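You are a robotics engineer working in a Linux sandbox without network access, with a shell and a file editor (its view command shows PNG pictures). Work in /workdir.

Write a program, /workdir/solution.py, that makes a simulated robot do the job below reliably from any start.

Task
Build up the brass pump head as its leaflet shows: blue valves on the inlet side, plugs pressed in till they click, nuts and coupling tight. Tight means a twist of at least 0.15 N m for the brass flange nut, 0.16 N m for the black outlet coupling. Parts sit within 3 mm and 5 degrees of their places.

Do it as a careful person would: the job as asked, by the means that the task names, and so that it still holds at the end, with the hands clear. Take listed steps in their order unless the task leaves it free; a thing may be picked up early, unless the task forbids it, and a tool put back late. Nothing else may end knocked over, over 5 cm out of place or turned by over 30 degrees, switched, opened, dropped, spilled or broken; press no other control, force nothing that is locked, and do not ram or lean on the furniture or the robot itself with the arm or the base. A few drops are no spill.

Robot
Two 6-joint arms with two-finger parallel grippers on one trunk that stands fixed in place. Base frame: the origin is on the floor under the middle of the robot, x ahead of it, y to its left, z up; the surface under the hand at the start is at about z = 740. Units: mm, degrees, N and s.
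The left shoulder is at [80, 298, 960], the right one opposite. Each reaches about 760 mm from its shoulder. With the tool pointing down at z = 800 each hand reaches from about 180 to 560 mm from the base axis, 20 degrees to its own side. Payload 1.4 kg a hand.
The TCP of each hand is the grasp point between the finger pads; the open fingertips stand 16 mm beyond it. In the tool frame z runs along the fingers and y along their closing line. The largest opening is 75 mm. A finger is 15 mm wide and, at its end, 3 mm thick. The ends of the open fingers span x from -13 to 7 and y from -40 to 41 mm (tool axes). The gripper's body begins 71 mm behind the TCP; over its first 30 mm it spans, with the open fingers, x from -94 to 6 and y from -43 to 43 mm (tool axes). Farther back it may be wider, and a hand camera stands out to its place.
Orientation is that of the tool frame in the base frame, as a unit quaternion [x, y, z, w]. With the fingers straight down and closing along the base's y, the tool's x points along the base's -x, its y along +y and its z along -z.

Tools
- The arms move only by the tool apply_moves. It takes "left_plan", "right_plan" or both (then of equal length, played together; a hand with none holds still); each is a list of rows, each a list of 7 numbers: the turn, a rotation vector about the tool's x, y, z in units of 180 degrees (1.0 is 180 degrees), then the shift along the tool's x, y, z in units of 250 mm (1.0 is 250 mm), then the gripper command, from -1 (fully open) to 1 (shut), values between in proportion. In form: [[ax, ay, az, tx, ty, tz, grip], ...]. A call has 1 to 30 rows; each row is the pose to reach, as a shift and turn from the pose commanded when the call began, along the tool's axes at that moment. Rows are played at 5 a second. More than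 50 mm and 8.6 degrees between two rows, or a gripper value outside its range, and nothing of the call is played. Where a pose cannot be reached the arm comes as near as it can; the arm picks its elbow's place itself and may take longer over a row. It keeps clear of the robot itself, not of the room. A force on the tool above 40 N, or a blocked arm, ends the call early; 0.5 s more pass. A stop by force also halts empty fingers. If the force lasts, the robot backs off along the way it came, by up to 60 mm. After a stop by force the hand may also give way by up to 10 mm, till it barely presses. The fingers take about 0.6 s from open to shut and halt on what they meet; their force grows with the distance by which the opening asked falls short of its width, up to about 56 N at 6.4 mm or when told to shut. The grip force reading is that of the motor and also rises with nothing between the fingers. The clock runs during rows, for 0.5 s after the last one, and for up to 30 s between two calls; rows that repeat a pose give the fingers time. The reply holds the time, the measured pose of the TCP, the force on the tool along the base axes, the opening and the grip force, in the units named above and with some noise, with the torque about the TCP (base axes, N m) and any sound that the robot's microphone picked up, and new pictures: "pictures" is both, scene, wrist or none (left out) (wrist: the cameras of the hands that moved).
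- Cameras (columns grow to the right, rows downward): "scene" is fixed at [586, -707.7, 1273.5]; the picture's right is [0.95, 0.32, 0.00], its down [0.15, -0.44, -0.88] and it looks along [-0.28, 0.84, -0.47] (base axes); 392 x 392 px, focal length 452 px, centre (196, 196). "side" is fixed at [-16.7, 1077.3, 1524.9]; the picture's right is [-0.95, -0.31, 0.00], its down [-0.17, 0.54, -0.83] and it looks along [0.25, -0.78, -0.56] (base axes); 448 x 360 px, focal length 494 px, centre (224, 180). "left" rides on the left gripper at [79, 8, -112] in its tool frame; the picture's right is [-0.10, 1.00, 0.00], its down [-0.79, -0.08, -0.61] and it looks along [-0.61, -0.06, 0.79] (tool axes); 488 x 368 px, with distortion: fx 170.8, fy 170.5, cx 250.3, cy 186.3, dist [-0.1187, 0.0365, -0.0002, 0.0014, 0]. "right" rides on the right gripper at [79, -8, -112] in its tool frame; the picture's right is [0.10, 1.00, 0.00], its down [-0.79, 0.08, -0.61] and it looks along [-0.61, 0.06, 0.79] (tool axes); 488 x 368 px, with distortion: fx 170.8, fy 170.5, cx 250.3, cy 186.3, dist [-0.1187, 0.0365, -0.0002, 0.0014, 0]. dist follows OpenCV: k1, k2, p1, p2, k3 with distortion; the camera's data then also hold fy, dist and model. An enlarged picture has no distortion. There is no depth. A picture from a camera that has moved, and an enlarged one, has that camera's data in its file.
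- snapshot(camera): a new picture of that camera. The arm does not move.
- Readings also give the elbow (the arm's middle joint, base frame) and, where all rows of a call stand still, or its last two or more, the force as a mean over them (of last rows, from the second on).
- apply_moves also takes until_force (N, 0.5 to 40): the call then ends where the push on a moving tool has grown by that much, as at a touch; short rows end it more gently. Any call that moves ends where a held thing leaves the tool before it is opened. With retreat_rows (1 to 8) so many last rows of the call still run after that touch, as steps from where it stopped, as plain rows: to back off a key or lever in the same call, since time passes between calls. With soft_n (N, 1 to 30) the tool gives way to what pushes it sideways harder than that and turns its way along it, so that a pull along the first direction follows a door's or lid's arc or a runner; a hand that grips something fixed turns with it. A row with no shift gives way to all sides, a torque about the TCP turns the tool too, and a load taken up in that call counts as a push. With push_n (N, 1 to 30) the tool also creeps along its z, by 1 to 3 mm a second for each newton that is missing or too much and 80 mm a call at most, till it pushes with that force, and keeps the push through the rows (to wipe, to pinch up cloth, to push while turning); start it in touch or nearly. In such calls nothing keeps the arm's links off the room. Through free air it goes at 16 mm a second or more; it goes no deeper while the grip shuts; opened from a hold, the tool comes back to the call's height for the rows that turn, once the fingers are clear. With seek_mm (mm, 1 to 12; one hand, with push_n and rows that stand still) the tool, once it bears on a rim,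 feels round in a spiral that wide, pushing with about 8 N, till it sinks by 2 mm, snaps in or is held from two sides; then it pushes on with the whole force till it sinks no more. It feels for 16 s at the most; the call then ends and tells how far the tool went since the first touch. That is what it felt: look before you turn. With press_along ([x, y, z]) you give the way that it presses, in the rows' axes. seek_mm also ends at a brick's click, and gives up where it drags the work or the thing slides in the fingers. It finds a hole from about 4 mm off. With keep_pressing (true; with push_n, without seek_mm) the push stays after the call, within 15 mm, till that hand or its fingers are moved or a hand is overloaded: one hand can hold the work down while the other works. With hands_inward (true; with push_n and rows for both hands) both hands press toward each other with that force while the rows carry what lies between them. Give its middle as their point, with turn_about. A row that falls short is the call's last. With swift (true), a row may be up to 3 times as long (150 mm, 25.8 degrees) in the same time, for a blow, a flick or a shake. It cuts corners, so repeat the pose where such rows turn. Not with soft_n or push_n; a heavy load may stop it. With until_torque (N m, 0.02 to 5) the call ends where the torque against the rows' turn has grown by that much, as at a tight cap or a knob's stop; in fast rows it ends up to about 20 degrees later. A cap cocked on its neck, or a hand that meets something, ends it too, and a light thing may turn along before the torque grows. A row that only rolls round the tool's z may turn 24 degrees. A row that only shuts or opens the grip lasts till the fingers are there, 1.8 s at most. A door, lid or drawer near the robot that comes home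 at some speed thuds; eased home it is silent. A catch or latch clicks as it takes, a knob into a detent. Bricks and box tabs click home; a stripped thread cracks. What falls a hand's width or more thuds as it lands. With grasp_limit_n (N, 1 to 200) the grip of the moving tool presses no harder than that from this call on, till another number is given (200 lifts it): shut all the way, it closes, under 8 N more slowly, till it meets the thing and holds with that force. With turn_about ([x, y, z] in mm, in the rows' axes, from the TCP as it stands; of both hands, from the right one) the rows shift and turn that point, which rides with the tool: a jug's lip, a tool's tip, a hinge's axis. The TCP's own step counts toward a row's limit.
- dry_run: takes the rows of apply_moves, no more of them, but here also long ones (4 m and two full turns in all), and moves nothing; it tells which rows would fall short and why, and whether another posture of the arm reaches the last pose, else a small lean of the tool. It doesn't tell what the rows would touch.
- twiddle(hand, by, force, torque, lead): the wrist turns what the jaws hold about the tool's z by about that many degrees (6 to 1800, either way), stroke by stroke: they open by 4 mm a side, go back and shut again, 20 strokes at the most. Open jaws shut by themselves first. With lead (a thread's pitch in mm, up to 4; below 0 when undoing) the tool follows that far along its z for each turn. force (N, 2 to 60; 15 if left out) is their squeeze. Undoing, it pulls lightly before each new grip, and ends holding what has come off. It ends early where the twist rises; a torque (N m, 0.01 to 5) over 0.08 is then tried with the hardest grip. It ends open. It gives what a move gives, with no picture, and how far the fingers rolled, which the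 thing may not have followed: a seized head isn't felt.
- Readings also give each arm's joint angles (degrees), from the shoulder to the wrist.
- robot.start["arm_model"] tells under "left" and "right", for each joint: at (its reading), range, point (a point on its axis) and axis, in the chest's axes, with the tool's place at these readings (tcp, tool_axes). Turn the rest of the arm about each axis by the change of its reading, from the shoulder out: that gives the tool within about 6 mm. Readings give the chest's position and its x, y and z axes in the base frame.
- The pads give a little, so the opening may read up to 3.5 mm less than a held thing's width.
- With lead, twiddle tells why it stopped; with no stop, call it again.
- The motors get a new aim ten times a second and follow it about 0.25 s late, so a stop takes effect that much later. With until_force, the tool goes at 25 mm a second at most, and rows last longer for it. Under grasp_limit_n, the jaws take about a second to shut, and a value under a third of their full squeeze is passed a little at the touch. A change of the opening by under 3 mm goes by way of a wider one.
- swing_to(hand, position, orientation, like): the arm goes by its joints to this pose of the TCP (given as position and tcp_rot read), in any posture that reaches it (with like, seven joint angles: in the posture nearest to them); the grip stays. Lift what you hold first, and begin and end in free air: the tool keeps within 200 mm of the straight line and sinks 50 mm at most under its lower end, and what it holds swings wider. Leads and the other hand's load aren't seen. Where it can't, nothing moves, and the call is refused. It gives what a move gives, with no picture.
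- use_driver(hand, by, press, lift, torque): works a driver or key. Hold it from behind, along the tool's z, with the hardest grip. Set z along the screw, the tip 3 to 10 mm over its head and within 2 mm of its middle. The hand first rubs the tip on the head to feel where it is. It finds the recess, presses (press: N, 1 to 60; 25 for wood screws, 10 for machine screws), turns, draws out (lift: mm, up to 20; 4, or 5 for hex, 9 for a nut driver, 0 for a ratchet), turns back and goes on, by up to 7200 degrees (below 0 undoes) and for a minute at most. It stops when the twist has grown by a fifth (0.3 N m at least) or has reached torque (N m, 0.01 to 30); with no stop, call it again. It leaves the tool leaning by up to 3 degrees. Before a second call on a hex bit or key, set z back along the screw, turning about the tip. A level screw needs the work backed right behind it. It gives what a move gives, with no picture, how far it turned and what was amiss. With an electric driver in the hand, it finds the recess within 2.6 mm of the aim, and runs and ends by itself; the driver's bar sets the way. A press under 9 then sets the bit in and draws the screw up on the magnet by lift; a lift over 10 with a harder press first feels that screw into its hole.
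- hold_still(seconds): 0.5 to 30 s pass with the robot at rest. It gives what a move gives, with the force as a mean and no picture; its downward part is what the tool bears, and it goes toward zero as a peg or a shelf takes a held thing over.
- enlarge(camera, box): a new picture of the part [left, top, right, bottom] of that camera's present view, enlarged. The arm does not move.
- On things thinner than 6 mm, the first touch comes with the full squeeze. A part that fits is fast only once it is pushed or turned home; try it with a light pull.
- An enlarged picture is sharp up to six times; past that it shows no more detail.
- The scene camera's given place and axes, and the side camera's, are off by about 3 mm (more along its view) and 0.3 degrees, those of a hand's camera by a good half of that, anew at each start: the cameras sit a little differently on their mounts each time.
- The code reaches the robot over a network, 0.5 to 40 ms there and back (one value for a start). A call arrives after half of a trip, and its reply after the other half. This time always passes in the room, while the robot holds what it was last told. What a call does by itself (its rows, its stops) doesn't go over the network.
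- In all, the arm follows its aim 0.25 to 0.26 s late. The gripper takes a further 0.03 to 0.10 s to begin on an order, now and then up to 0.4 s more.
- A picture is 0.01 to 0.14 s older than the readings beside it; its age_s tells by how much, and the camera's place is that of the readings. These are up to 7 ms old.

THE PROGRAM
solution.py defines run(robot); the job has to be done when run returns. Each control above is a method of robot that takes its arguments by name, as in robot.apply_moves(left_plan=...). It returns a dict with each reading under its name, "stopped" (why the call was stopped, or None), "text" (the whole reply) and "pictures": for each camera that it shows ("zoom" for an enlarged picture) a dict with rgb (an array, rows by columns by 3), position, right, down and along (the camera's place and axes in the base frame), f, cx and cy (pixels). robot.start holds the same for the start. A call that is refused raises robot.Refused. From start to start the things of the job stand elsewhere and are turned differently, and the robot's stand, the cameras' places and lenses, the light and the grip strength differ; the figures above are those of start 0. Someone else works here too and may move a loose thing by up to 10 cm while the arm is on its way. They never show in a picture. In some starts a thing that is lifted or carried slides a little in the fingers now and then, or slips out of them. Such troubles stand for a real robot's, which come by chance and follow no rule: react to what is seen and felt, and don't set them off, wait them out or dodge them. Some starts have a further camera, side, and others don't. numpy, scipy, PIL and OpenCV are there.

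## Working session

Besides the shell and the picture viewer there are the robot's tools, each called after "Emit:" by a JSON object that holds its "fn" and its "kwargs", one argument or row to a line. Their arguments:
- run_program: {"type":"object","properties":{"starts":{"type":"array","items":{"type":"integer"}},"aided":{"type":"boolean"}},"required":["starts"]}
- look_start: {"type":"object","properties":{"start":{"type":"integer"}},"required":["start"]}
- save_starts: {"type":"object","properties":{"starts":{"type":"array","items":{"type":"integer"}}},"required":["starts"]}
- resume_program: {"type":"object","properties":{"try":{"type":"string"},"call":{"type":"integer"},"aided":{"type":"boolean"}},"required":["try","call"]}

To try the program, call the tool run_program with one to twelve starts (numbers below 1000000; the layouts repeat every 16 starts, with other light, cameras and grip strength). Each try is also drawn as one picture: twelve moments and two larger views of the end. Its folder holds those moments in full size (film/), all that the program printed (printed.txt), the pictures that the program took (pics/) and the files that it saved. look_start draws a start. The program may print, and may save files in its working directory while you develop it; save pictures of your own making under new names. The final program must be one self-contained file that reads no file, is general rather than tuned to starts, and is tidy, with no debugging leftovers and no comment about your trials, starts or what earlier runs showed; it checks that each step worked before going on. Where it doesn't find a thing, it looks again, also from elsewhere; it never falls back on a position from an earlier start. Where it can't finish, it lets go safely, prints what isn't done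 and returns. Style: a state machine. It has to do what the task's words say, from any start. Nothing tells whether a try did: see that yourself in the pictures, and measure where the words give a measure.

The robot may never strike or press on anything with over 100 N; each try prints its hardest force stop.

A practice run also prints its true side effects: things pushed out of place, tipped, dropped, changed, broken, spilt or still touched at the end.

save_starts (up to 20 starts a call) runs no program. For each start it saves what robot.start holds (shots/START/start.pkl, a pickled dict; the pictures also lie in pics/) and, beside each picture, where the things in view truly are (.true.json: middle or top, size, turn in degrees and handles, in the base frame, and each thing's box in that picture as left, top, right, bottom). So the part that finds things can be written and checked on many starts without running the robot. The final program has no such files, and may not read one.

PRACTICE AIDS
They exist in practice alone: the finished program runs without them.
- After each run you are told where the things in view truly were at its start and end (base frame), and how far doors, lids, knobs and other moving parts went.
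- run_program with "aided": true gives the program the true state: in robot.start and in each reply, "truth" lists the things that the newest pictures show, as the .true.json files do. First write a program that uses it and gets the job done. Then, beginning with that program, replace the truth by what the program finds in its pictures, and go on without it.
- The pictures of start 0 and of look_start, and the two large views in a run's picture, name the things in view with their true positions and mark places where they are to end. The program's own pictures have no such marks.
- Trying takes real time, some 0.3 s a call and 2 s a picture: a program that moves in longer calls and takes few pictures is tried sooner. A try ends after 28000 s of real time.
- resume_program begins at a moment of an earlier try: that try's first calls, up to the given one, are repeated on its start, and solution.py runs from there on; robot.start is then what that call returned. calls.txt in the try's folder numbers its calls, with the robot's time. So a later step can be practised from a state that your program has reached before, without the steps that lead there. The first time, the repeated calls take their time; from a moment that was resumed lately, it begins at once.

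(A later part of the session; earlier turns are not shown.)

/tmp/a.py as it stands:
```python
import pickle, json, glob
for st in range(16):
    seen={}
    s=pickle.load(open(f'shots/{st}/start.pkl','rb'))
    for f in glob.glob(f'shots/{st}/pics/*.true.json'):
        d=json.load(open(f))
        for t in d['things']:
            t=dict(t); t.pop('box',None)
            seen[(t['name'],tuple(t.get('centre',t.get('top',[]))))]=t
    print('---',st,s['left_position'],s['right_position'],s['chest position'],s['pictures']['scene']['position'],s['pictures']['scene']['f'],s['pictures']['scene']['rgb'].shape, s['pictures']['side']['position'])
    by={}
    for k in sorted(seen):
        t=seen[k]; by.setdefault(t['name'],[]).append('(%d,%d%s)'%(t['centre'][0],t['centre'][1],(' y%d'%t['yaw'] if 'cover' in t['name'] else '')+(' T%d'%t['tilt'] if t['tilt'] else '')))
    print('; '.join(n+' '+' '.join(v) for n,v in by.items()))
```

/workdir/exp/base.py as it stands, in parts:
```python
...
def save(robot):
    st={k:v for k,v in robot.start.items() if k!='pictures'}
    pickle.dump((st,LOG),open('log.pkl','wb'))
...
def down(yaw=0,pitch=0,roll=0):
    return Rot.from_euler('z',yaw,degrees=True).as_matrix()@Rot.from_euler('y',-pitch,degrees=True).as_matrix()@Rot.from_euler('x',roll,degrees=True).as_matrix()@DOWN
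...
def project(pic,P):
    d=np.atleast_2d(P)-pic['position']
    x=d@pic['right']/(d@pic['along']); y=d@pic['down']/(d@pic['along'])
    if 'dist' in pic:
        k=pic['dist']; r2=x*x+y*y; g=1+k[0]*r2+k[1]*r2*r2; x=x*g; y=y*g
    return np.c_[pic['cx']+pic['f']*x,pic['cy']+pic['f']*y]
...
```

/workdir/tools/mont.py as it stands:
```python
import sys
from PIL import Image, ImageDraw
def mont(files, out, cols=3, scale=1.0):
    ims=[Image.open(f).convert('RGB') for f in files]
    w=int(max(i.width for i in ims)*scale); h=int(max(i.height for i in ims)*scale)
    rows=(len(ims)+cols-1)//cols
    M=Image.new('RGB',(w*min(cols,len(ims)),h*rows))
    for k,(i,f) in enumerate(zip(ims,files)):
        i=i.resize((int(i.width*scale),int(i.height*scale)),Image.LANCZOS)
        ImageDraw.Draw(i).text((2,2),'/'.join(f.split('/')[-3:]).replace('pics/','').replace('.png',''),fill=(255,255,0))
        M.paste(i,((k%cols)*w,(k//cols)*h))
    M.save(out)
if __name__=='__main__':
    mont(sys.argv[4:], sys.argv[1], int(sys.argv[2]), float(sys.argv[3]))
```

Emit:
{"fn": "run_program", "kwargs": {
  "starts": [2]
}}

```text
start 2: the program ran to its end; ended at 70 s after 84 calls; force stops 0; side effects: none; picture: runs/005_start2/film.png
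truly, at the start (base frame, mm): blue check valve middle [466.0, 219.0, 755.0], turned 26.0 degrees; blue check valve middle [235.0, 285.0, 755.0], turned 135.0 degrees; blue check valve middle [378.0, 236.0, 755.0], turned -166.0 degrees; black valve cover middle [220.0, -32.0, 756.0], turned -90.0 degrees; red check valve middle [544.0, 24.0, 755.0], turned 118.0 degrees; red check valve middle [211.0, 171.0, 755.0], turned -149.0 degrees; red check valve middle [514.0, -23.0, 755.0], turned 34.0 degrees; black valve cover middle [280.0, -32.0, 756.0], turned -90.0 degrees; large jetter middle [373.0, -221.0, 753.0], turned -180.0 degrees; valve plug middle [447.0, 271.0, 750.0], turned -100.0 degrees; valve plug middle [519.0, -92.0, 750.0], turned -154.0 degrees; valve plug middle [177.0, 37.0, 750.0], turned 2.0 degrees; brass flange nut middle [314.0, -221.0, 747.0], turned -67.0 degrees; brass flange nut middle [259.0, -162.0, 747.0], turned 101.0 degrees; valve plug middle [440.0, 140.0, 750.0], turned 112.0 degrees; valve plug middle [219.0, 101.0, 750.0], turned -44.0 degrees
truly, at the end (base frame, mm): blue check valve middle [466.0, 219.0, 755.0], turned 26.0 degrees; blue check valve middle [235.0, 285.0, 755.0], turned 135.0 degrees; blue check valve middle [378.0, 236.0, 755.0], turned -166.0 degrees; black valve cover middle [220.0, -32.0, 756.0], turned -90.0 degrees; red check valve middle [544.0, 24.0, 755.0], turned 118.0 degrees; red check valve middle [211.0, 171.0, 755.0], turned -149.0 degrees; red check valve middle [514.0, -23.0, 755.0], turned 34.0 degrees; black valve cover middle [280.0, -32.0, 756.0], turned -90.0 degrees; large jetter middle [373.0, -221.0, 753.0], turned -180.0 degrees; valve plug middle [447.0, 271.0, 750.0],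 turned -100.0 degrees; valve plug middle [519.0, -92.0, 750.0], turned -154.0 degrees; valve plug middle [177.0, 37.0, 750.0], turned 2.0 degrees; brass flange nut middle [314.0, -221.0, 747.0], turned -67.0 degrees; brass flange nut middle [259.0, -162.0, 747.0], turned 101.0 degrees; valve plug middle [440.0, 140.0, 750.0], turned 112.0 degrees; valve plug middle [219.0, 101.0, 750.0], turned -44.0 degrees
.9] [ 0.97  1.4  -0.38] [10.0, -8.1, 1.2]
[0, 1, 0] [390.5   5.5 889. ] [ -2.5   0.5 -11. ] [ 1.    1.51 -0.27] [11.0, -9.8, 1.5]
[0, 1, 0] [390.    6.7 888.9] [ -3.    0.7 -11.1] [ 1.11  1.48 -0.27] [10.3, -9.3, 1.0]
[0, -1, 0] [390.2   6.4 889.1] [ -2.8   1.4 -10.9] [ 0.97  1.4  -0.27] [9.0, -7.6, 1.6]
[0, -1, 0] [389.7   6.4 889.1] [ -3.3   2.4 -10.9] [ 1.11  1.48 -0.27] [0.7, -1.1, -1.7]
[0, -1, 0] [390.    5.1 890.3] [-3.   2.1 -9.7] [ 0.8   1.21 -0.38] [-2.0, 1.7, -2.6]
[0, -1, 0] [391.6   3.2 892.9] [-1.4  1.2 -7.1] [ 0.43  0.72 -0.49] [-4.6, 3.9, -3.7]
[0, -1, 0] [392.2   2.1 894.7] [-0.8  1.1 -5.3] [ 0.15  0.55 -0.49] [-3.8, 4.0, -2.3]
[0, -1, 0] [393.6   0.5 898.1] [ 0.6  0.5 -1.9] [-0.25 -0.05 -0.49] [-5.7, 4.9, -2.4]
[0, -1, 0] [393.2   0.4 899.2] [ 0.2  1.4 -0.8] [-0.22  0.06 -0.38] [-6.7, 6.5, -2.5]
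[0, -1, 0] [394.8  -1.1 903.8] [1.8 0.9 3.8] [-0.76 -0.63 -0.38] [-7.8, 7.0, -2.9]
[0, 0, 1] [394.   -0.5 904.1] [1.  1.5 3.1] [-0.56 -0.32 -0.38] [-6.4, 6.9, -3.1]
[0, 0, 1] [395.7  -2.  908.7] [2.7 0.  6.7] [-0.96 -0.93 -0.38] [-8.1, 8.2, -2.8]
[0, 0, 1] [394.8  -1.3 908.9] [1.8 0.7 5.9] [-0.9  -0.71 -0.38] [-8.8, 7.9, -2.1]
[0, 0, 1] [394.6  -1.1 909. ] [1.6 0.9 5. ] [-0.87 -0.6  -0.38] [-6.6, 6.3, -2.5]
[0, 0, 1] [395.5  -2.  912.4] [2.5 0.  7.4] [-0.96 -0.93 -0.27] [-6.6, 6.8, -1.7]
[0, 0, 1] [394.7  -1.5 912.5] [1.7 0.5 6.5] [-0.93 -0.82 -0.27] [-6.8, 8.0, -2.0]
[0, 0, -1] [394.6  -1.4 912.3] [1.6 0.6 7.3] [-0.9  -0.71 -0.27] [-9.2, 9.4, -2.7]
[0, 0, -1] [395.   -1.8 912.3] [2.  0.2 8.3] [-0.93 -0.82 -0.27] [-0.7, 0.7, 1.5]
[0, 0, -1] [395.   -1.9 912.2] [2.  0.1 9.2] [-0.93 -0.82 -0.27] [0.5, 1.3, 2.8]
[0, 0, -1] [394.4  -1.4 910.7] [1.4 0.6 8.7] [-0.76 -0.63 -0.27] [2.0, -0.3, 1.3]
[0, 0, -1] [393.4  -0.6 907.5] [0.4 1.4 6.5] [-0.56 -0.32 -0.27] [2.2, -0.4, 2.3]
[0, 0, -1] [393.8  -0.9 907.4] [0.8 1.1 7.4] [-0.56 -0.32 -0.27] [2.2, -1.5, 2.5]
[0, 0, -1] [393.   -0.3 903. ] [0.  1.7 4. ] [-0.22  0.06 -0.38] [3.2, -2.7, 1.7]
[0, 0, -1] [393.2  -0.4 901.9] [0.2 1.6 3.9] [-0.22  0.06 -0.38] [0.7, 0.7, 1.0]
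every row is in reach
[('apply_moves', 2.15), ('apply_moves', 1.07), ('enlarge', 0.82), ('enlarge', 0.44), ('enlarge', 0.37), ('enlarge', 0.39), ('enlarge', 0.39), ('enlarge', 0.34), ('apply_moves', 0.52), ('apply_moves', 1.69), ('apply_moves', 1.37), ('enlarge', 0.83), ('apply_moves', 0.89), ('apply_moves', 0.83), ('apply_moves', 1.77), ('enlarge', 0.71), ('apply_moves', 1.29), ('apply_moves', 0.93), ('apply_moves', 1.5), ('enlarge', 0.7)]
```

```bash
cd /workdir; head -80 runs/005_start2/printed.txt | cut -c1-200; ls runs/005_start2/pics/*zoom.png; python3 tools/mont.py view/a.png 3 1.3 $(ls runs/005_start2/pics/*zoom.png | head -6);python3 tools/mont.py view/b.png 4 1 $(ls runs/005_start2/pics/*zoom.png | tail -8)
```

```text
t: 2.0
left_position: [297.0, 148.8, 992.9]
left_tcp_rot: [0.006, 1.0, -0.006, -0.002]
left_wrist_force: [0.0, 0.0, 0.0]
left_ft_torque: [0.0, 0.01, -0.02]
left_width: 75.0
left_finger_force: 0.0
left_joint angles: [28.0, 10.2, 0.0, 90.6, 79.1, 89.3, 27.3]
left_elbow: [119.1, 269.0, 1220.1]
right_position: [295.4, -328.4, 982.3]
right_tcp_rot: [0.018, 1.0, -0.002, 0.0]
right_wrist_force: [-2.3, -0.1, -0.1]
right_ft_torque: [0.01, 0.08, -0.08]
right_width: 75.0
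right_finger_force: 0.1
right_joint angles: [-6.0, 1.9, 0.0, 102.1, 75.9, 90.2, -3.9]
right_elbow: [89.0, -303.2, 1224.0]
right joints allow a turn about the tool's z of: [130.0, -120.0]
chest position: [0.0, -0.0, 960.0]
chest axes: [[1.0, 0.0, 0.0], [0.0, 1.0, 0.0], [0.0, 0.0, 1.0]]
(array([-4.6,  1.6,  2.3]), array([-0.23,  0.  , -2.06]))
(array([ 0.3, -3.5, -0.9]), array([-0.23,  0.92,  1.72]))
[395, 0, 930] 0 (array([-0.3,  2.1,  2.6]), array([-1.15, -0.8 , -0.8 ])) [-4.6, 4.2, -2.2] [38.1, 52.8, 0.0, 38.7, 87.2, 89.6, 37.3] None
[395, 0, 880] 0 (array([-3.9,  4.8, -9.6]), array([ 0.57,  1.38, -0.69])) [8.8, -7.4, -0.1] [38.1, 53.3, 0.0, 52.4, 75.8, 89.6, 37.4] None
[395, -60, 880] -30 (array([-2.1, 61.5, -8.4]), array([ 0.18,  0.67, 28.97])) [8.9, -5.2, 0.9] [38.3, 53.2, 0.0, 52.0, 75.3, 89.6, 37.3] None
[395, 20, 880] -80 (array([-39.8,  50.2,   1.8]), array([-0.89, -0.16, 29.07])) [2.1, -2.8, 1.7] [39.1, 34.0, 0.0, 82.6, 62.6, 89.6, -11.8] None
[395, 20, 880] 45 (array([-40.6,  47.4,   5.6]), array([-0.96, -0.4 , 27.02])) [-0.6, -0.5, 1.6] [31.6, 21.9, 0.0, 100.2, 56.8, 89.6, 103.6] None
[420, -100, 870] -60 (array([-14.6, 111.1,  -7.8]), array([ 0.14,  0.48, 65.27])) [6.4, -4.9, 0.7] [36.1, 53.4, 0.0, 53.8, 73.1, 89.6, 41.3] None
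[360, 40, 870] -30 (array([-106.7,  -25.9,    2.2]), array([-1.23,  0.08, 63.71])) [0.6, -0.1, 1.7] [48.5, 19.9, 0.0, 106.2, 52.7, 89.7, 82.2] None
[400, 0, 900] -130 (array([-93.2,  35.4,   2.5]), array([-1.46, -0.01, 65.16])) [1.0, 0.1, 1.7] [48.8, 29.5, 0.0, 84.7, 64.3, 89.8, -16.0] None
1.63 times; it has an f, cx and cy of its own dict_keys(['stopped', 'text', '1.63 times; it has an f, cx and cy of its own', 'pictures'])
t: 39.1
left_position: [398.6, -2.6, 904.8]
left_tcp_rot: [0.273, 0.962, -0.009, 0.015]
left_wrist_force: [-9.2, 8.1, -2.4]
left_ft_torque: [-0.09, -0.04, -0.05]
left_width: 75.0
left_finger_force: 0.0
left_joint angles: [40.8, 56.6, 0.0, 37.8, 83.6, 89.8, 9.2]
left_elbow: [242.0, 142.9, 1104.8]
right_position: [296.6, -330.2, 981.6]
right_tcp_rot: [0.007, 1.0, -0.002, 0.001]
right_wrist_force: [-1.3, 0.7, 1.4]
right_ft_torque: [-0.02, 0.05, -0.05]
right_width: 75.0
right_finger_force: 0.1
right_joint angles: [-6.2, 2.1, 0.0, 102.1, 75.7, 90.2, -5.4]
right_elbow: [89.0, -303.2, 1224.0]
chest position: [0.0, -0.0, 960.0]
chest axes: [[1.0, 0.0, 0.0], [0.0, 1.0, 0.0], [0.0, 0.0, 1.0]]
(array([ 3.6, -2.6,  4.8]), array([-1.44, -1.39, -1.69]))
[1, 0, 0] [396.3  -1.2 906.8] [ 0.3 -1.2  6.8] [-0.9  -0.71 -0.63] [-9.4, 8.7, -2.4]
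[1, 0, 0] [397.   -1.3 906.4] [ 0.  -1.3  6.4] [-0.79 -0.74 -0.63] [-10.0, 8.7, -2.7]
[1, 0, 0] [398.6  -2.  906.4] [ 0.6 -2.   6.4] [-0.93 -0.82 -0.49] [-9.5, 6.6, -2.8]
[1, 0, 0] [399.   -2.  906.4] [ 0.  -2.   6.4] [-0.9  -0.71 -0.49] [-9.6, 8.7, -1.5]
[1, 0, 0] [401.7  -3.5 907.2] [ 1.7 -3.5  7.2] [-1.24 -1.09 -0.38] [-7.9, 5.8, -1.3]
[1, 0, 0] [401.9  -3.4 907. ] [ 0.9 -3.4  7. ] [-1.24 -1.09 -0.38] [-10.5, 7.6, -2.6]
[-1, 0, 0] [401.8  -3.6 906.8] [ 1.8 -3.6  6.8] [-1.24 -1.09 -0.38] [-9.9, 7.7, -2.8]
[-1, 0, 0] [402.1  -4.1 906.4] [ 3.1 -4.1  6.4] [-1.27 -1.2  -0.38] [2.2, -1.1, 2.0]
[-1, 0, 0] [399.2  -1.9 902.7] [ 1.2 -1.9  2.7] [-0.59 -0.43 -0.49] [3.5, -2.4, 1.8]
[-1, 0, 0] [395.9   0.9 897.2] [-1.1  0.9 -2.8] [ 0.29  0.63 -0.49] [5.6, -4.6, 1.4]
[-1, 0, 0] [394.8   1.  894.3] [-1.2  1.  -5.7] [ 0.6   0.91 -0.49] [7.4, -6.8, 1.1]
[-1, 0, 0] [392.    2.3 889. ] [ -3.    2.3 -11. ] [ 1.11  1.48 -0.63] [9.5, -8.6, 1.0]
[-1, 0, 0] [392.9   1.9 888.9] [ -1.1   1.9 -11.1] [ 0.97  1.4  -0.63] [9.5, -8.0, 1.8]
[-1, 0, 0] [392.1   2.2 888.3] [ -0.9   2.2 -11.7] [ 1.    1.51 -0.49] [10.6, -9.1, 2.0]
[0, 1, 0] [391.5   2.4 888.9] [ -1.5   1.4 -11.1] [ 0.97  1.4  -0.49] [10.5, -7.7, 1.0]
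[0, 1, 0] [391.1   3.4 889.1] [ -1.9   1.4 -10.9] [ 1.    1.51 -0.49] [10.3, -9.1, 1.0]
[0, 1, 0] [390.5   4.9 889. ] [ -2.5   1.9 -11. ] [ 1.14  1.59 -0.38] [10.5, -8.2, 1.5]
[0, 1, 0] [391.    4.4 889.1] [ -2.    0.4 -10.9] [ 0.97  1.4  -0.38] [10.0, -8.1, 1.2]
[0, 1, 0] [390.5   5.5 889. ] [ -2.5   0.5 -11. ] [ 1.    1.51 -0.27] [11.0, -9.8, 1.5]
[0, 1, 0] [390.    6.7 888.9] [ -3.    0.7 -11.1] [ 1.11  1.48 -0.27] [10.3, -9.3, 1.0]
[0, -1, 0] [390.2   6.4 889.1] [ -2.8   1.4 -10.9] [ 0.97  1.4  -0.27] [9.0, -7.6, 1.6]
[0, -1, 0] [389.7   6.4 889.1] [ -3.3   2.4 -10.9] [ 1.11  1.48 -0.27] [0.7, -1.1, -1.7]
[0, -1, 0] [390.    5.1 890.3] [-3.   2.1 -9.7] [ 0.8   1.21 -0.38] [-2.0, 1.7, -2.6]
[0, -1, 0] [391.6   3.2 892.9] [-1.4  1.2 -7.1] [ 0.43  0.72 -0.49] [-4.6, 3.9, -3.7]
[0, -1, 0] [392.2   2.1 894.7] [-0.8  1.1 -5.3] [ 0.15  0.55 -0.49] [-3.8, 4.0, -2.3]
[0, -1, 0] [393.6   0.5 898.1] [ 0.6  0.5 -1.9] [-0.25 -0.05 -0.49] [-5.7, 4.9, -2.4]
[0, -1, 0] [393.2   0.4 899.2] [ 0.2  1.4 -0.8] [-0.22  0.06 -0.38] [-6.7, 6.5, -2.5]
[0, -1, 0] [394.8  -1.1 903.8] [1.8 0.9 3.8] [-0.76 -0.63 -0.38] [-7.8, 7.0, -2.9]
[0, 0, 1] [394.   -0.5 904.1] [1.  1.5 3.1] [-0.56 -0.32 -0.38] [-6.4, 6.9, -3.1]
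runs/005_start2/pics/003_zoom.png
runs/005_start2/pics/004_zoom.png
runs/005_start2/pics/005_zoom.png
runs/005_start2/pics/006_zoom.png
runs/005_start2/pics/007_zoom.png
runs/005_start2/pics/008_zoom.png
runs/005_start2/pics/013_zoom.png
runs/005_start2/pics/017_zoom.png
runs/005_start2/pics/022_zoom.png
runs/005_start2/pics/027_zoom.png
runs/005_start2/pics/032_zoom.png
runs/005_start2/pics/036_zoom.png
runs/005_start2/pics/041_zoom.png
runs/005_start2/pics/046_zoom.png
```

View /workdir/view/a.png

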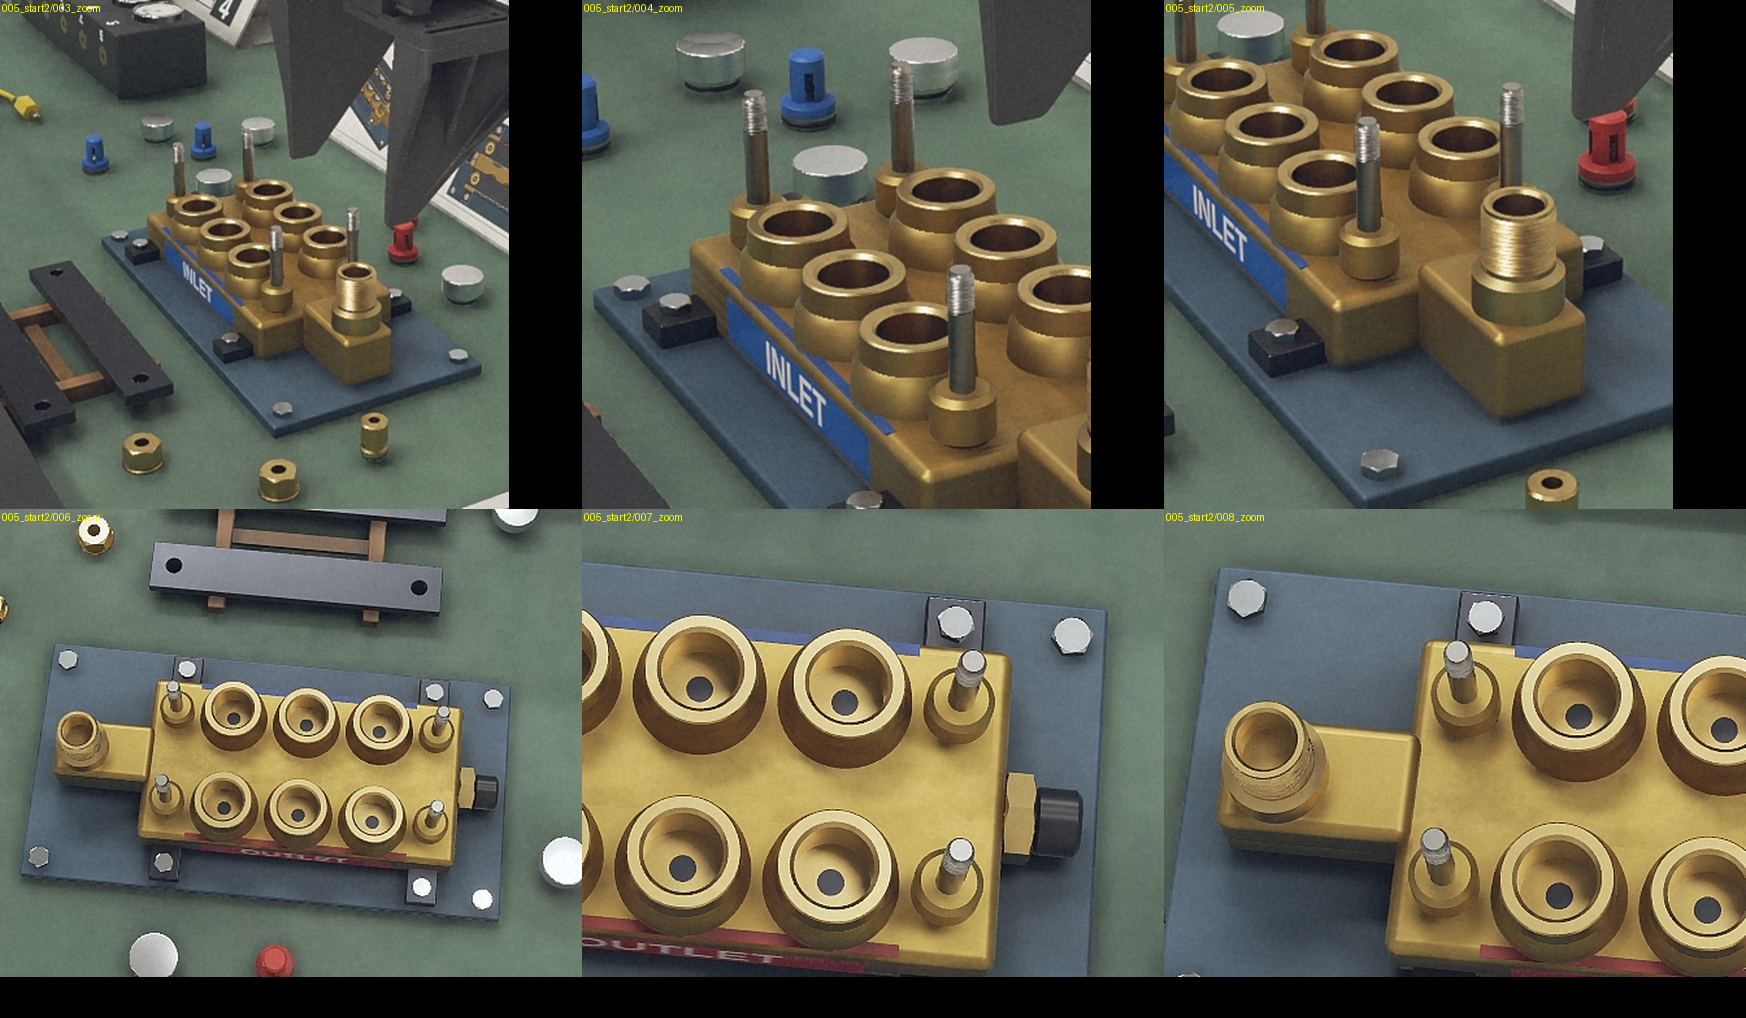

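View /workdir/view/b.png

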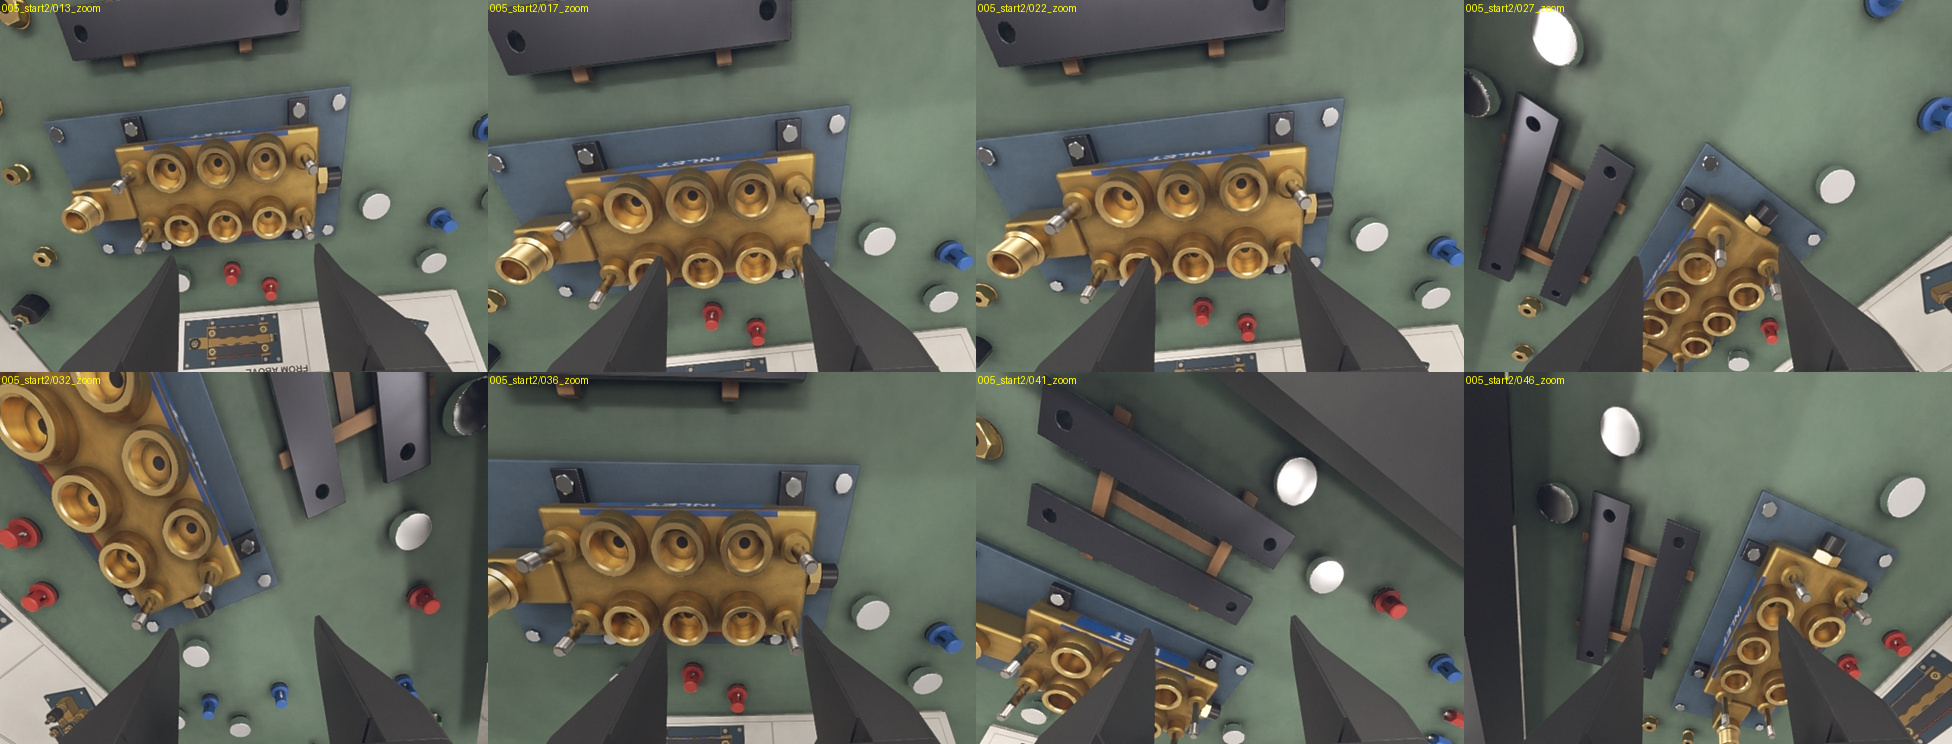

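```bash
cd /workdir; cat > exp/kin.py <<'E'
class Chain:
    J=[0,1,3,4,5,6]
    def __init__(s,start,side):
        m=start['arm_model'][side]
        s.at=np.radians(np.array(m['at'])[s.J]); s.range=np.radians(np.array(m['range'])[s.J])
        s.point=np.array(m['point'])[s.J]+[0,0,960.]
        ax=np.array(m['axis'])[s.J]; s.axis=ax/np.linalg.norm(ax,axis=1)[:,None]
        s.tcp=np.array(m['tcp'])+[0,0,960.]; s.R=Rot.from_matrix(np.array(m['tool_axes']).T).as_matrix()
    def fk(s,q,jac=False):
        Rs=Rot.from_rotvec(s.axis*(q-s.at)[:,None]).as_matrix()
        R=np.eye(3); t=np.zeros(3); A=[];P=[]
        for i in range(6):
            A.append(R@s.axis[i]); P.append(R@s.point[i]+t)
            t=t+R@(s.point[i]-Rs[i]@s.point[i]); R=R@Rs[i]
        p=R@s.tcp+t
        if jac:
            A=np.array(A);P=np.array(P)
            return p,R@s.R,np.vstack([np.cross(A,p-P).T,A.T]),P
        return p,R@s.R
    def ik(s,p,R,q):
        q=q.copy()
        for it in range(60):
            p0,R0,J,_=s.fk(q,True)
            e=np.r_[p-p0,200*Rot.from_matrix(R@R0.T).as_rotvec()]
            if np.linalg.norm(e)<1e-3: break
            J[3:]*=200
            d=np.linalg.solve(J.T@J+1*np.eye(6),J.T@e)
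            q+=d*min(1,0.4/np.abs(d).max())
        return q
def jq(rep,side): return np.radians(np.array(rep[side+'_joint angles'])[Chain.J])
E
cat exp/base.py exp/kin.py - > /tmp/a.py <<'E'
st,LOG=pickle.load(open('runs/005_start2/log.pkl','rb'))
C=Chain(st,'left')
for l in LOG[18:21]: print(l['name'],l['rep']['text'].split('\n')[0], [x for x in l['rep']['text'].split('\n') if not x.startswith(('left_','right_','chest','t:'))], [k for k in l['rep'] if not k.startswith(('left_','right_'))])
print(C.fk(np.radians([0,0,90,0,90,0]),True))
for l in LOG[:17]+LOG[46:]:
    if 'cmd' in l and l['cmd'][0]=='left':
        r=l['rep']; q=jq(r,'left'); p,R,J,_=C.fk(q,True)
        qc=C.ik(l['cmd'][1],l['cmd'][2],q)
        J[:3]/=1000
        tau=J.T@np.r_[r['left_wrist_force'],r['left_ft_torque']]
        print(l['n'],np.degrees(qc),np.degrees(q-qc),tau,p-r['left_position'])
E
python3 /tmp/a.py
```

```text
apply_moves t: 13.9 ["left joints allow a turn about the tool's z of: [160.0, -80.0]"] ['stopped', 'text', 't', "left joints allow a turn about the tool's z of", 'chest position', 'chest axes', 'pictures']
enlarge 1.63 times; it has an f, cx and cy of its own ['1.63 times; it has an f, cx and cy of its own'] ['stopped', 'text', '1.63 times; it has an f, cx and cy of its own', 'pictures']
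apply_moves t: 14.9 ["left joints allow a turn about the tool's z of: [0.0, -80.0]"] ['stopped', 'text', 't', "left joints allow a turn about the tool's z of", 'chest position', 'chest axes', 'pictures']
(array([ 565.3 ,  300.  , 1240.03]), array([[-0.,  0.,  1.],
       [ 0.,  1., -0.],
       [-1.,  0., -0.]]), array([[  -0.  ,  280.03,   16.05,  -43.99,   -0.06,   -0.  ],
       [-505.3 ,   -0.01,   -0.  ,    0.  ,  166.34,  -44.  ],
       [  -0.  , -485.34, -485.3 , -240.34,    0.  ,   -0.02],
       [   0.  ,    0.  ,    0.  ,    0.  ,    0.  ,   -1.  ],
       [   0.  ,    1.  ,    1.  ,    1.  ,   -0.  ,    0.  ],
       [  -1.  ,    0.  ,   -0.  ,   -0.  ,    1.  ,    0.  ]]), array([[  60.  ,  300.  ,  919.1 ],
       [  79.95,  299.96,  960.  ],
       [  80.  ,  299.93, 1223.98],
       [ 324.96,  299.98, 1284.02],
       [ 398.97,  299.94, 1323.59],
       [ 434.26,  299.99, 1284.04]]))
2 [ -6.03   2.9  101.62  75.47  90.    -6.02] [ 0.43  0.8  -0.52  0.63 -0.1   2.02] [ 0.17 -0.43 -1.84 -1.16 -0.28  0.09] [-0.17 -0.15  0.18]
9 [ -6.03   4.12 111.78  64.1   90.    -6.02] [ 0.13 -0.42 -0.58  1.7  -0.1   0.52] [ 0.16 -0.38 -0.56  0.   -0.14  0.09] [ 0.12  0.26 -0.04]
10 [38.36 56.15 33.07 90.77 90.   38.37] [-0.36 -3.35  5.73 -5.27 -0.4  -1.47] [ 0.12  1.78  2.29  1.8   0.19 -0.33] [ 0.12  0.18 -0.58]
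11 [38.36 56.15 33.07 90.77 90.   38.37] [-0.26 -3.35  5.63 -3.57 -0.4  -1.07] [ 0.03  1.01  1.54  1.33  0.1  -0.25] [ 0.01  0.1  -0.31]
13 [38.36 56.15 33.07 90.77 90.   38.37] [-0.26 -3.35  5.63 -3.57 -0.4  -1.07] [ 0.36  1.15  1.71  1.46 -0.06 -0.23] [ 0.01  0.1  -0.31]
14 [38.36 56.15 33.07 90.77 90.   38.37] [-0.26 -3.35  5.63 -3.57 -0.4  -1.07] [ 0.32  0.99  1.47  1.26 -0.06 -0.21] [ 0.01  0.1  -0.31]
15 [38.36 53.12 50.2  76.67 90.   38.37] [-0.26  0.18  2.2  -0.87 -0.4  -0.97] [-0.1  -0.93 -2.76 -2.69 -0.12  0.27] [-0.11  0.24 -0.31]
17 [38.36 56.15 33.07 90.77 90.   38.37] [-0.26 -3.35  5.83 -5.07 -0.4  -0.97] [ 0.55  0.24  0.9   1.05 -0.15 -0.23] [-0.04  0.43 -0.27]
47 [40.34 60.86 31.05 88.08 90.   10.35] [ 0.26 -1.76  1.55 -1.48 -0.2  -0.25] [ 0.6   1.68  2.84  2.88 -0.16 -0.06] [-0.34 -0.27 -0.22]
48 [40.42 60.33 32.08 87.59 90.   10.42] [ 0.18 -1.23  0.52 -0.99 -0.2  -0.32] [ 0.42  1.74  2.81  2.78 -0.11 -0.11] [-0.24 -0.07 -0.02]
49 [40.49 59.83 33.05 87.12 90.   10.5 ] [ 0.11 -0.53 -0.75 -0.52 -0.2  -0.3 ] [-0.27 -1.03 -0.89 -0.53  0.02 -0.02] [ 0.03 -0.16 -0.04]
50 [40.57 59.34 33.97 86.68 90.   10.57] [ 0.03 -0.04 -0.67  0.02 -0.2  -0.37] [-0.24 -1.01 -1.17 -0.93  0.05  0.01] [0.09 0.07 0.08]
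51 [40.64 58.88 34.85 86.26 90.   10.65] [ 0.06  0.52 -0.15  0.34 -0.2  -0.45] [-0.07 -1.01 -1.66 -1.62  0.01 -0.01] [-0.51 -0.42 -0.25]
52 [40.72 58.44 35.69 85.86 90.   10.73] [-0.02  0.96 -0.29  0.44 -0.2  -0.53] [ 0.15 -1.05 -2.14 -2.27 -0.09  0.  ] [-0.3   0.24 -0.06]
53 [40.8  58.01 36.51 85.47 90.   10.8 ] [ 0.    1.49  0.19  0.33 -0.2  -0.6 ] [ 0.12 -1.28 -2.76 -2.94 -0.09  0.02] [-0.01  0.08 -0.48]
54 [40.87 57.6  37.29 85.1  90.   10.88] [-0.07  1.8  -0.59  0.5  -0.2  -0.68] [-0.09 -1.59 -2.85 -2.82 -0.01  0.01] [-0.19 -0.14  0.19]
55 [40.95 57.2  38.05 84.75 90.   10.95] [-0.15  2.   -0.65  0.55 -0.2  -0.65] [-0.07 -1.79 -3.23 -3.17 -0.03  0.05] [-0.2   0.16 -0.42]
56 [40.86 56.86 38.69 84.45 90.   10.87] [-0.06  1.94 -0.79  0.55 -0.2  -0.57] [-0.48 -1.25 -2.8  -2.96  0.12 -0.03] [ 0.35 -0.01 -0.06]
57 [40.77 56.53 39.31 84.15 90.   10.78] [ 0.03  1.87 -0.61  0.55 -0.2  -0.48] [ 0.   -1.34 -3.01 -3.17 -0.07  0.06] [-0.13 -0.24 -0.34]
58 [40.68 56.21 39.91 83.87 90.   10.69] [ 0.02  1.69 -0.21  0.53 -0.2  -0.39] [-0.32 -1.54 -3.08 -3.06  0.06  0.01] [-0.38  0.01 -0.3 ]
59 [40.59 55.9  40.5  83.6  90.   10.6 ] [ 0.11  1.9  -0.8   0.6  -0.2  -0.3 ] [-0.24 -1.33 -2.87 -2.92  0.    0.04] [-0.15 -0.11  0.17]
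60 [40.5  55.59 41.08 83.33 90.   10.51] [ 0.1   1.81 -0.58  0.57 -0.2  -0.21] [ 0.04 -1.61 -3.37 -3.38 -0.08  0.09] [-0.06  0.16  0.16]
61 [40.42 55.29 41.64 83.06 90.   10.42] [ 0.18  1.61 -0.14  0.34 -0.2  -0.12] [ 0.03 -1.34 -3.11 -3.19 -0.09  0.13] [-0.35 -0.37  0.  ]
62 [40.5  55.59 41.08 83.33 90.   10.51] [ 0.1   1.31  0.42 -0.03 -0.2  -0.21] [-0.1  -1.43 -2.78 -2.65 -0.04  0.05] [-0.23 -0.34 -0.28]
63 [40.59 55.9  40.5  83.6  90.   10.6 ] [ 0.01  0.9   1.1  -0.2  -0.2  -0.3 ] [ 0.18  0.64  0.08 -0.37 -0.08  0.01] [-0.24  0.09  0.19]
64 [40.68 56.21 39.91 83.87 90.   10.69] [ 0.02  0.59  1.39 -0.47 -0.2  -0.39] [ 0.13  1.28  1.08  0.49 -0.01 -0.12] [-0.2   0.09  0.04]
65 [40.77 56.53 39.31 84.16 90.   10.78] [ 0.03  0.27  1.29 -0.76 -0.2  -0.48] [ 0.14  1.93  1.98  1.22  0.04 -0.12] [-0.34 -0.29 -0.08]
66 [40.86 56.86 38.69 84.45 90.   10.87] [-0.06 -0.06  1.51 -0.95 -0.2  -0.57] [-0.11  1.3   1.59  1.17  0.08 -0.16] [-0.14  0.12 -0.37]
67 [40.95 57.2  38.05 84.75 90.   10.95] [-0.15 -0.4   1.25 -1.05 -0.2  -0.65] [ 0.12  1.46  2.01  1.67 -0.04 -0.11] [ 0.3   0.13 -0.38]
68 [41.04 57.55 37.39 85.06 90.   11.04] [-0.14 -0.85  1.71 -1.06 -0.2  -0.54] [-0.09  1.57  2.37  2.07  0.08 -0.17] [-0.23 -0.2   0.21]
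69 [41.12 57.9  36.71 85.38 90.   11.13] [-0.22 -1.2   1.29 -0.98 -0.2  -0.63] [ 0.08  1.8   2.68  2.37  0.07 -0.16] [-0.15 -0.16 -0.1 ]
70 [41.12 58.   36.31 85.69 90.   11.13] [-0.22 -1.3   1.69 -0.99 -0.2  -0.63] [-0.36  1.78  2.45  2.05  0.14 -0.14] [-0.3   0.07 -0.19]
71 [41.12 58.09 35.9  86.   90.   11.13] [-0.22 -1.39  0.9  -0.9  -0.2  -0.63] [-0.25  1.72  2.76  2.58  0.15 -0.19] [-0.13 -0.05 -0.13]
72 [41.12 58.19 35.48 86.33 90.   11.13] [-0.22 -1.49  1.32 -0.93 -0.2  -0.63] [ 0.09  1.45  2.7   2.71  0.05 -0.18] [-0.18  0.07 -0.13]
73 [41.12 58.3  35.05 86.65 90.   11.13] [-0.22 -1.6   1.75 -1.15 -0.2  -0.63] [-0.01  1.5   2.27  2.06  0.06 -0.2 ] [-0.3   0.15 -0.16]
74 [41.12 58.41 34.6  86.98 90.   11.13] [-0.22 -1.41  0.8  -0.78 -0.2  -0.53] [-0.23  1.14  2.13  2.17  0.12 -0.17] [-0.08 -0.02 -0.23]
75 [41.12 58.53 34.15 87.32 90.   11.13] [-0.22 -1.53  1.35 -0.92 -0.2  -0.53] [-0.56  1.32  2.37  2.38  0.26 -0.22] [-0.17  0.25 -0.56]
76 [41.12 58.41 34.6  86.98 90.   11.13] [-0.22 -1.41  0.8  -0.48 -0.2  -0.53] [-0.34  1.75  3.03  3.02  0.17 -0.18] [-0.14  0.21  0.07]
77 [41.12 58.3  35.05 86.65 90.   11.13] [-0.22 -1.2   0.15 -0.15 -0.2  -0.53] [ 0.07 -0.6  -0.12  0.3  -0.03 -0.1 ] [-0.1   0.22  0.05]
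78 [41.12 58.19 35.48 86.33 90.   11.13] [-0.22 -1.09 -0.28  0.07 -0.2  -0.53] [-0.53 -1.19 -0.5   0.21  0.12 -0.12] [0.22 0.05 0.08]
79 [41.12 58.09 35.9  86.   90.   11.13] [-0.22 -0.89 -0.4   0.4  -0.2  -0.53] [-0.45 -0.58 -0.53 -0.29  0.14 -0.08] [-0.    0.26 -0.26]
80 [41.12 58.   36.31 85.69 90.   11.13] [-0.22 -0.8  -0.11  0.41 -0.2  -0.53] [-0.45 -1.01 -0.78 -0.3   0.15 -0.11] [0.16 0.19 0.19]
81 [41.12 57.9  36.71 85.38 90.   11.13] [-0.22 -0.7  -0.51  0.62 -0.2  -0.53] [-0.1  -1.14 -0.96 -0.46  0.02 -0.05] [0.08 0.21 0.22]
82 [41.12 57.82 37.11 85.07 90.   11.13] [-0.22 -0.52  0.09  0.33 -0.2  -0.53] [-0.02 -0.9  -1.12 -0.86 -0.01 -0.01] [ 0.1   0.28 -0.17]
83 [41.12 57.74 37.49 84.76 90.   11.13] [-0.12 -0.44 -0.09  0.44 -0.2  -0.53] [-0.35 -0.37 -0.15  0.09  0.12 -0.13] [-0.51 -0.29  0.06]
```

```bash
cd /workdir; cat > tools/io_.py <<'E'
import json, numpy as np, cv2, pickle
from PIL import Image
np.set_printoptions(precision=2, suppress=True, linewidth=170)
def load(path):
    path=path.replace('.png','').replace('.json','')
    d=json.load(open(path+'.json'))
    d={k:(np.array(v,float) if isinstance(v,list) else v) for k,v in d.items()}
    d['rgb']=np.array(Image.open(path+'.png').convert('RGB'))
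    return d
def ray(p,uv):
    d=p['along']+p['right']*(uv[0]-p['cx'])/p['f']+p['down']*(uv[1]-p['cy'])/p['f']
    return d/np.linalg.norm(d)
def tri(obs):
    A=np.zeros((3,3));b=np.zeros(3)
    for p,uv in obs:
        d=ray(p,uv);M=np.eye(3)-np.outer(d,d);A+=M;b+=M@p['position']
    return np.linalg.solve(A,b)
def onz(p,uv,z):
    d=ray(p,uv); return p['position']+d*(z-p['position'][2])/d[2]
def tile(ims,out,cols=3,scale=1.0):
    ims=[cv2.resize(i,None,fx=scale,fy=scale,interpolation=cv2.INTER_AREA if scale<1 else cv2.INTER_CUBIC) if scale!=1 else i for i in ims]
    ims=[np.dstack([i]*3) if i.ndim==2 else i for i in ims]
    h=max(i.shape[0] for i in ims);w=max(i.shape[1] for i in ims);rows=(len(ims)+cols-1)//cols
    M=np.zeros((h*rows,w*min(cols,len(ims)),3),np.uint8)
    for k,i in enumerate(ims): M[k//cols*h:k//cols*h+i.shape[0],k%cols*w:k%cols*w+i.shape[1]]=i
    Image.fromarray(M).save(out)
E
cat exp/base.py exp/kin.py - > /tmp/a.py <<'E'
import sys; sys.path.insert(0,'tools')
from io_ import *
P={n:load(f'runs/005_start2/pics/00{n}_zoom') for n in range(3,9)}
def o(n,x,y): return P[n],((x-582*((n-3)%3))/1.3,(y-509*((n-3)//3))/1.3)
pts={'studI+':[o(4,754,97),o(7,973,662)],'studO+':[o(4,900,69),o(7,961,850)],'studI-':[o(4,960,272),o(8,1456,653)],'studO-':[o(5,1512,89),o(8,1434,840)],
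'pI+':[o(4,798,222),o(7,848,683)],'pI0':[o(4,854,273),o(7,701,670)],'pI-':[o(5,1327,172),o(8,1576,697)],'pO+':[o(4,945,190),o(7,833,866)],'pO0':[o(4,1005,238),o(7,683,852)],'pO-':[o(5,1465,139),o(8,1557,879)],
'out':[o(5,1519,203),o(8,1266,742)],'plateI-':[o(3,276,431),o(6,54,645)],'plateI+':[o(3,102,236),o(6,511,687)],'plateO-':[o(3,481,367),o(6,22,873)],
'boltI-':[o(3,282,407),o(6,68,659)],'boltI+':[o(3,120,235),o(6,494,698)],'boltO-':[o(3,458,353),o(6,39,856)],'clI-':[o(3,231,337),o(6,187,668)],'clI+':[o(3,140,242),o(6,435,692)],
'bodyI-':[o(5,1339,299),o(8,1426,641)],'bodyI+':[o(4,692,247),o(7,1011,655)],'blockI-':[o(5,1505,345),o(8,1226,719)],'blockO-':[o(5,1584,316),o(8,1217,820)],
'red':[o(3,404,226),o(6,275,959)],'plug':[o(3,462,277),o(6,154,956)],'nut':[o(3,143,442),o(6,94,530)]}
X={k:tri(v) for k,v in pts.items()}
c=np.mean([X[k] for k in X if k[0]=='p' and k[1] in 'IO'],0); c[2]=740
e=(X['pI+']+X['pO+']-X['pI-']-X['pO-']); yaw=np.arctan2(-e[0],e[1]); print(c,np.degrees(yaw))
Rz=Rot.from_euler('z',yaw).as_matrix()
for k in X: print(k,X[k],(X[k]-c)@Rz)
s=load('shots/0/pics/000_scene'); t=load('shots/0/pics/000_side')
print('cam',project(s,[192.2,-16.6,1106.3]),project(s,[270,-6.3,993.5]))
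s=load('shots/2/pics/000_side');t=load('shots/3/pics/000_scene')
print('stand',tri([(s,(95/2,185/2)),(t,((1586-1410)/1.2,370/1.2))]),tri([(s,(117/2,215/2)),(t,((1588-1410)/1.2,405/1.2))]))
st=pickle.load(open('shots/0/start.pkl','rb')); C=Chain(st,'left')
for z in (755,810,840,880):
  out=[]
  for r in (150,200,300,400,450,480,500,520,540,560,580,600,630,660,690,720):
    for th in range(-30,80):
        R=down(0,th); p=np.array([60+r,300,z]); q=C.ik(p,R,np.radians([0,40,80,40,90,0.]))
        if np.linalg.norm(C.fk(q)[0]-p)<.1 and (q>C.range[:,0]+.03).all() and (q<C.range[:,1]-.03).all() and q[2]>np.radians(25): out.append((r,th)); break
  print(z,out)
E
python3 /tmp/a.py
```

```text
[407.67 -16.05 740.  ] 0.3201961389951974
studI+ [380.47  59.92 830.26] [-26.77  76.12  90.26]
studO+ [434.1   60.1  829.65] [26.86 76.01 89.65]
studI- [380.68 -92.07 830.54] [-27.42 -75.87  90.54]
studO- [434.71 -91.92 830.4 ] [ 26.62 -76.01  90.4 ]
pI+ [380.56  26.82 798.03] [-26.87  43.03  58.03]
pI0 [380.81 -15.79 797.68] [-26.86   0.41  57.68]
pI- [381.12 -59.27 798.08] [-26.79 -43.07  58.08]
pO+ [434.3   26.81 797.63] [26.87 42.71 57.63]
pO0 [434.53 -15.92 797.55] [26.86 -0.02 57.55]
pO- [434.7  -58.96 797.53] [ 26.79 -43.06  57.53]
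out [ 408.25 -143.35  817.87] [  -0.13 -127.3    77.87]
plateI- [ 336.82 -175.63  748.3 ] [ -71.74 -159.18    8.3 ]
plateI+ [336.82 105.61 750.93] [-70.16 122.05  10.93]
plateO- [ 478.6  -174.56  747.92] [  70.04 -158.9     7.92]
boltI- [ 346.73 -164.6   754.93] [ -61.77 -148.2    14.93]
boltI+ [346.33  95.09 754.16] [-60.72 111.48  14.16]
boltO- [ 468.61 -164.56  755.5 ] [  60.11 -148.84   15.5 ]
clI- [348.38 -91.19 763.62] [-59.71 -74.8   23.62]
clI+ [348.47  58.91 763.6 ] [-58.78  75.29  23.6 ]
bodyI- [ 362.26 -106.33  777.51] [-45.91 -90.02  37.51]
bodyI+ [360.91  74.83 773.7 ] [-46.25  91.15  33.7 ]
blockI- [ 392.74 -161.57  780.18] [ -15.74 -145.43   40.18]
blockO- [ 423.05 -159.61  781.02] [  14.58 -143.64   41.02]
red [516.65 -21.27 770.54] [108.95  -5.82  30.54]
plug [520.38 -90.3  760.74] [112.3  -74.88  20.74]
nut [ 262.03 -160.2   756.58] [-146.44 -143.33   16.58]
cam [[104.1   68.04]] [[151.8  134.04]]
stand [ 166.61 -430.37  860.62] [ 166.8  -426.91  797.52]
755 [(150, -30), (200, -30), (300, -30), (400, -20), (450, -9), (480, -2), (500, 3), (520, 8), (540, 13), (560, 17), (580, 22), (600, 27), (630, 34), (660, 42), (690, 51), (720, 61)]
810 [(150, -30), (200, -30), (300, -30), (400, -17), (450, -7), (480, 0), (500, 5), (520, 10), (540, 14), (560, 19), (580, 24), (600, 28), (630, 35), (660, 43), (690, 51), (720, 61)]
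840 [(150, -30), (200, -30), (300, -30), (400, -15), (450, -5), (480, 2), (500, 6), (520, 11), (540, 16), (560, 20), (580, 25), (600, 30), (630, 37), (660, 44), (690, 52), (720, 61)]
880 [(150, -30), (200, -30), (300, -26), (400, -10), (450, -2), (480, 4), (500, 9), (520, 14), (540, 19), (560, 23), (580, 27), (600, 32), (630, 39), (660, 46), (690, 54), (720, 62)]
```

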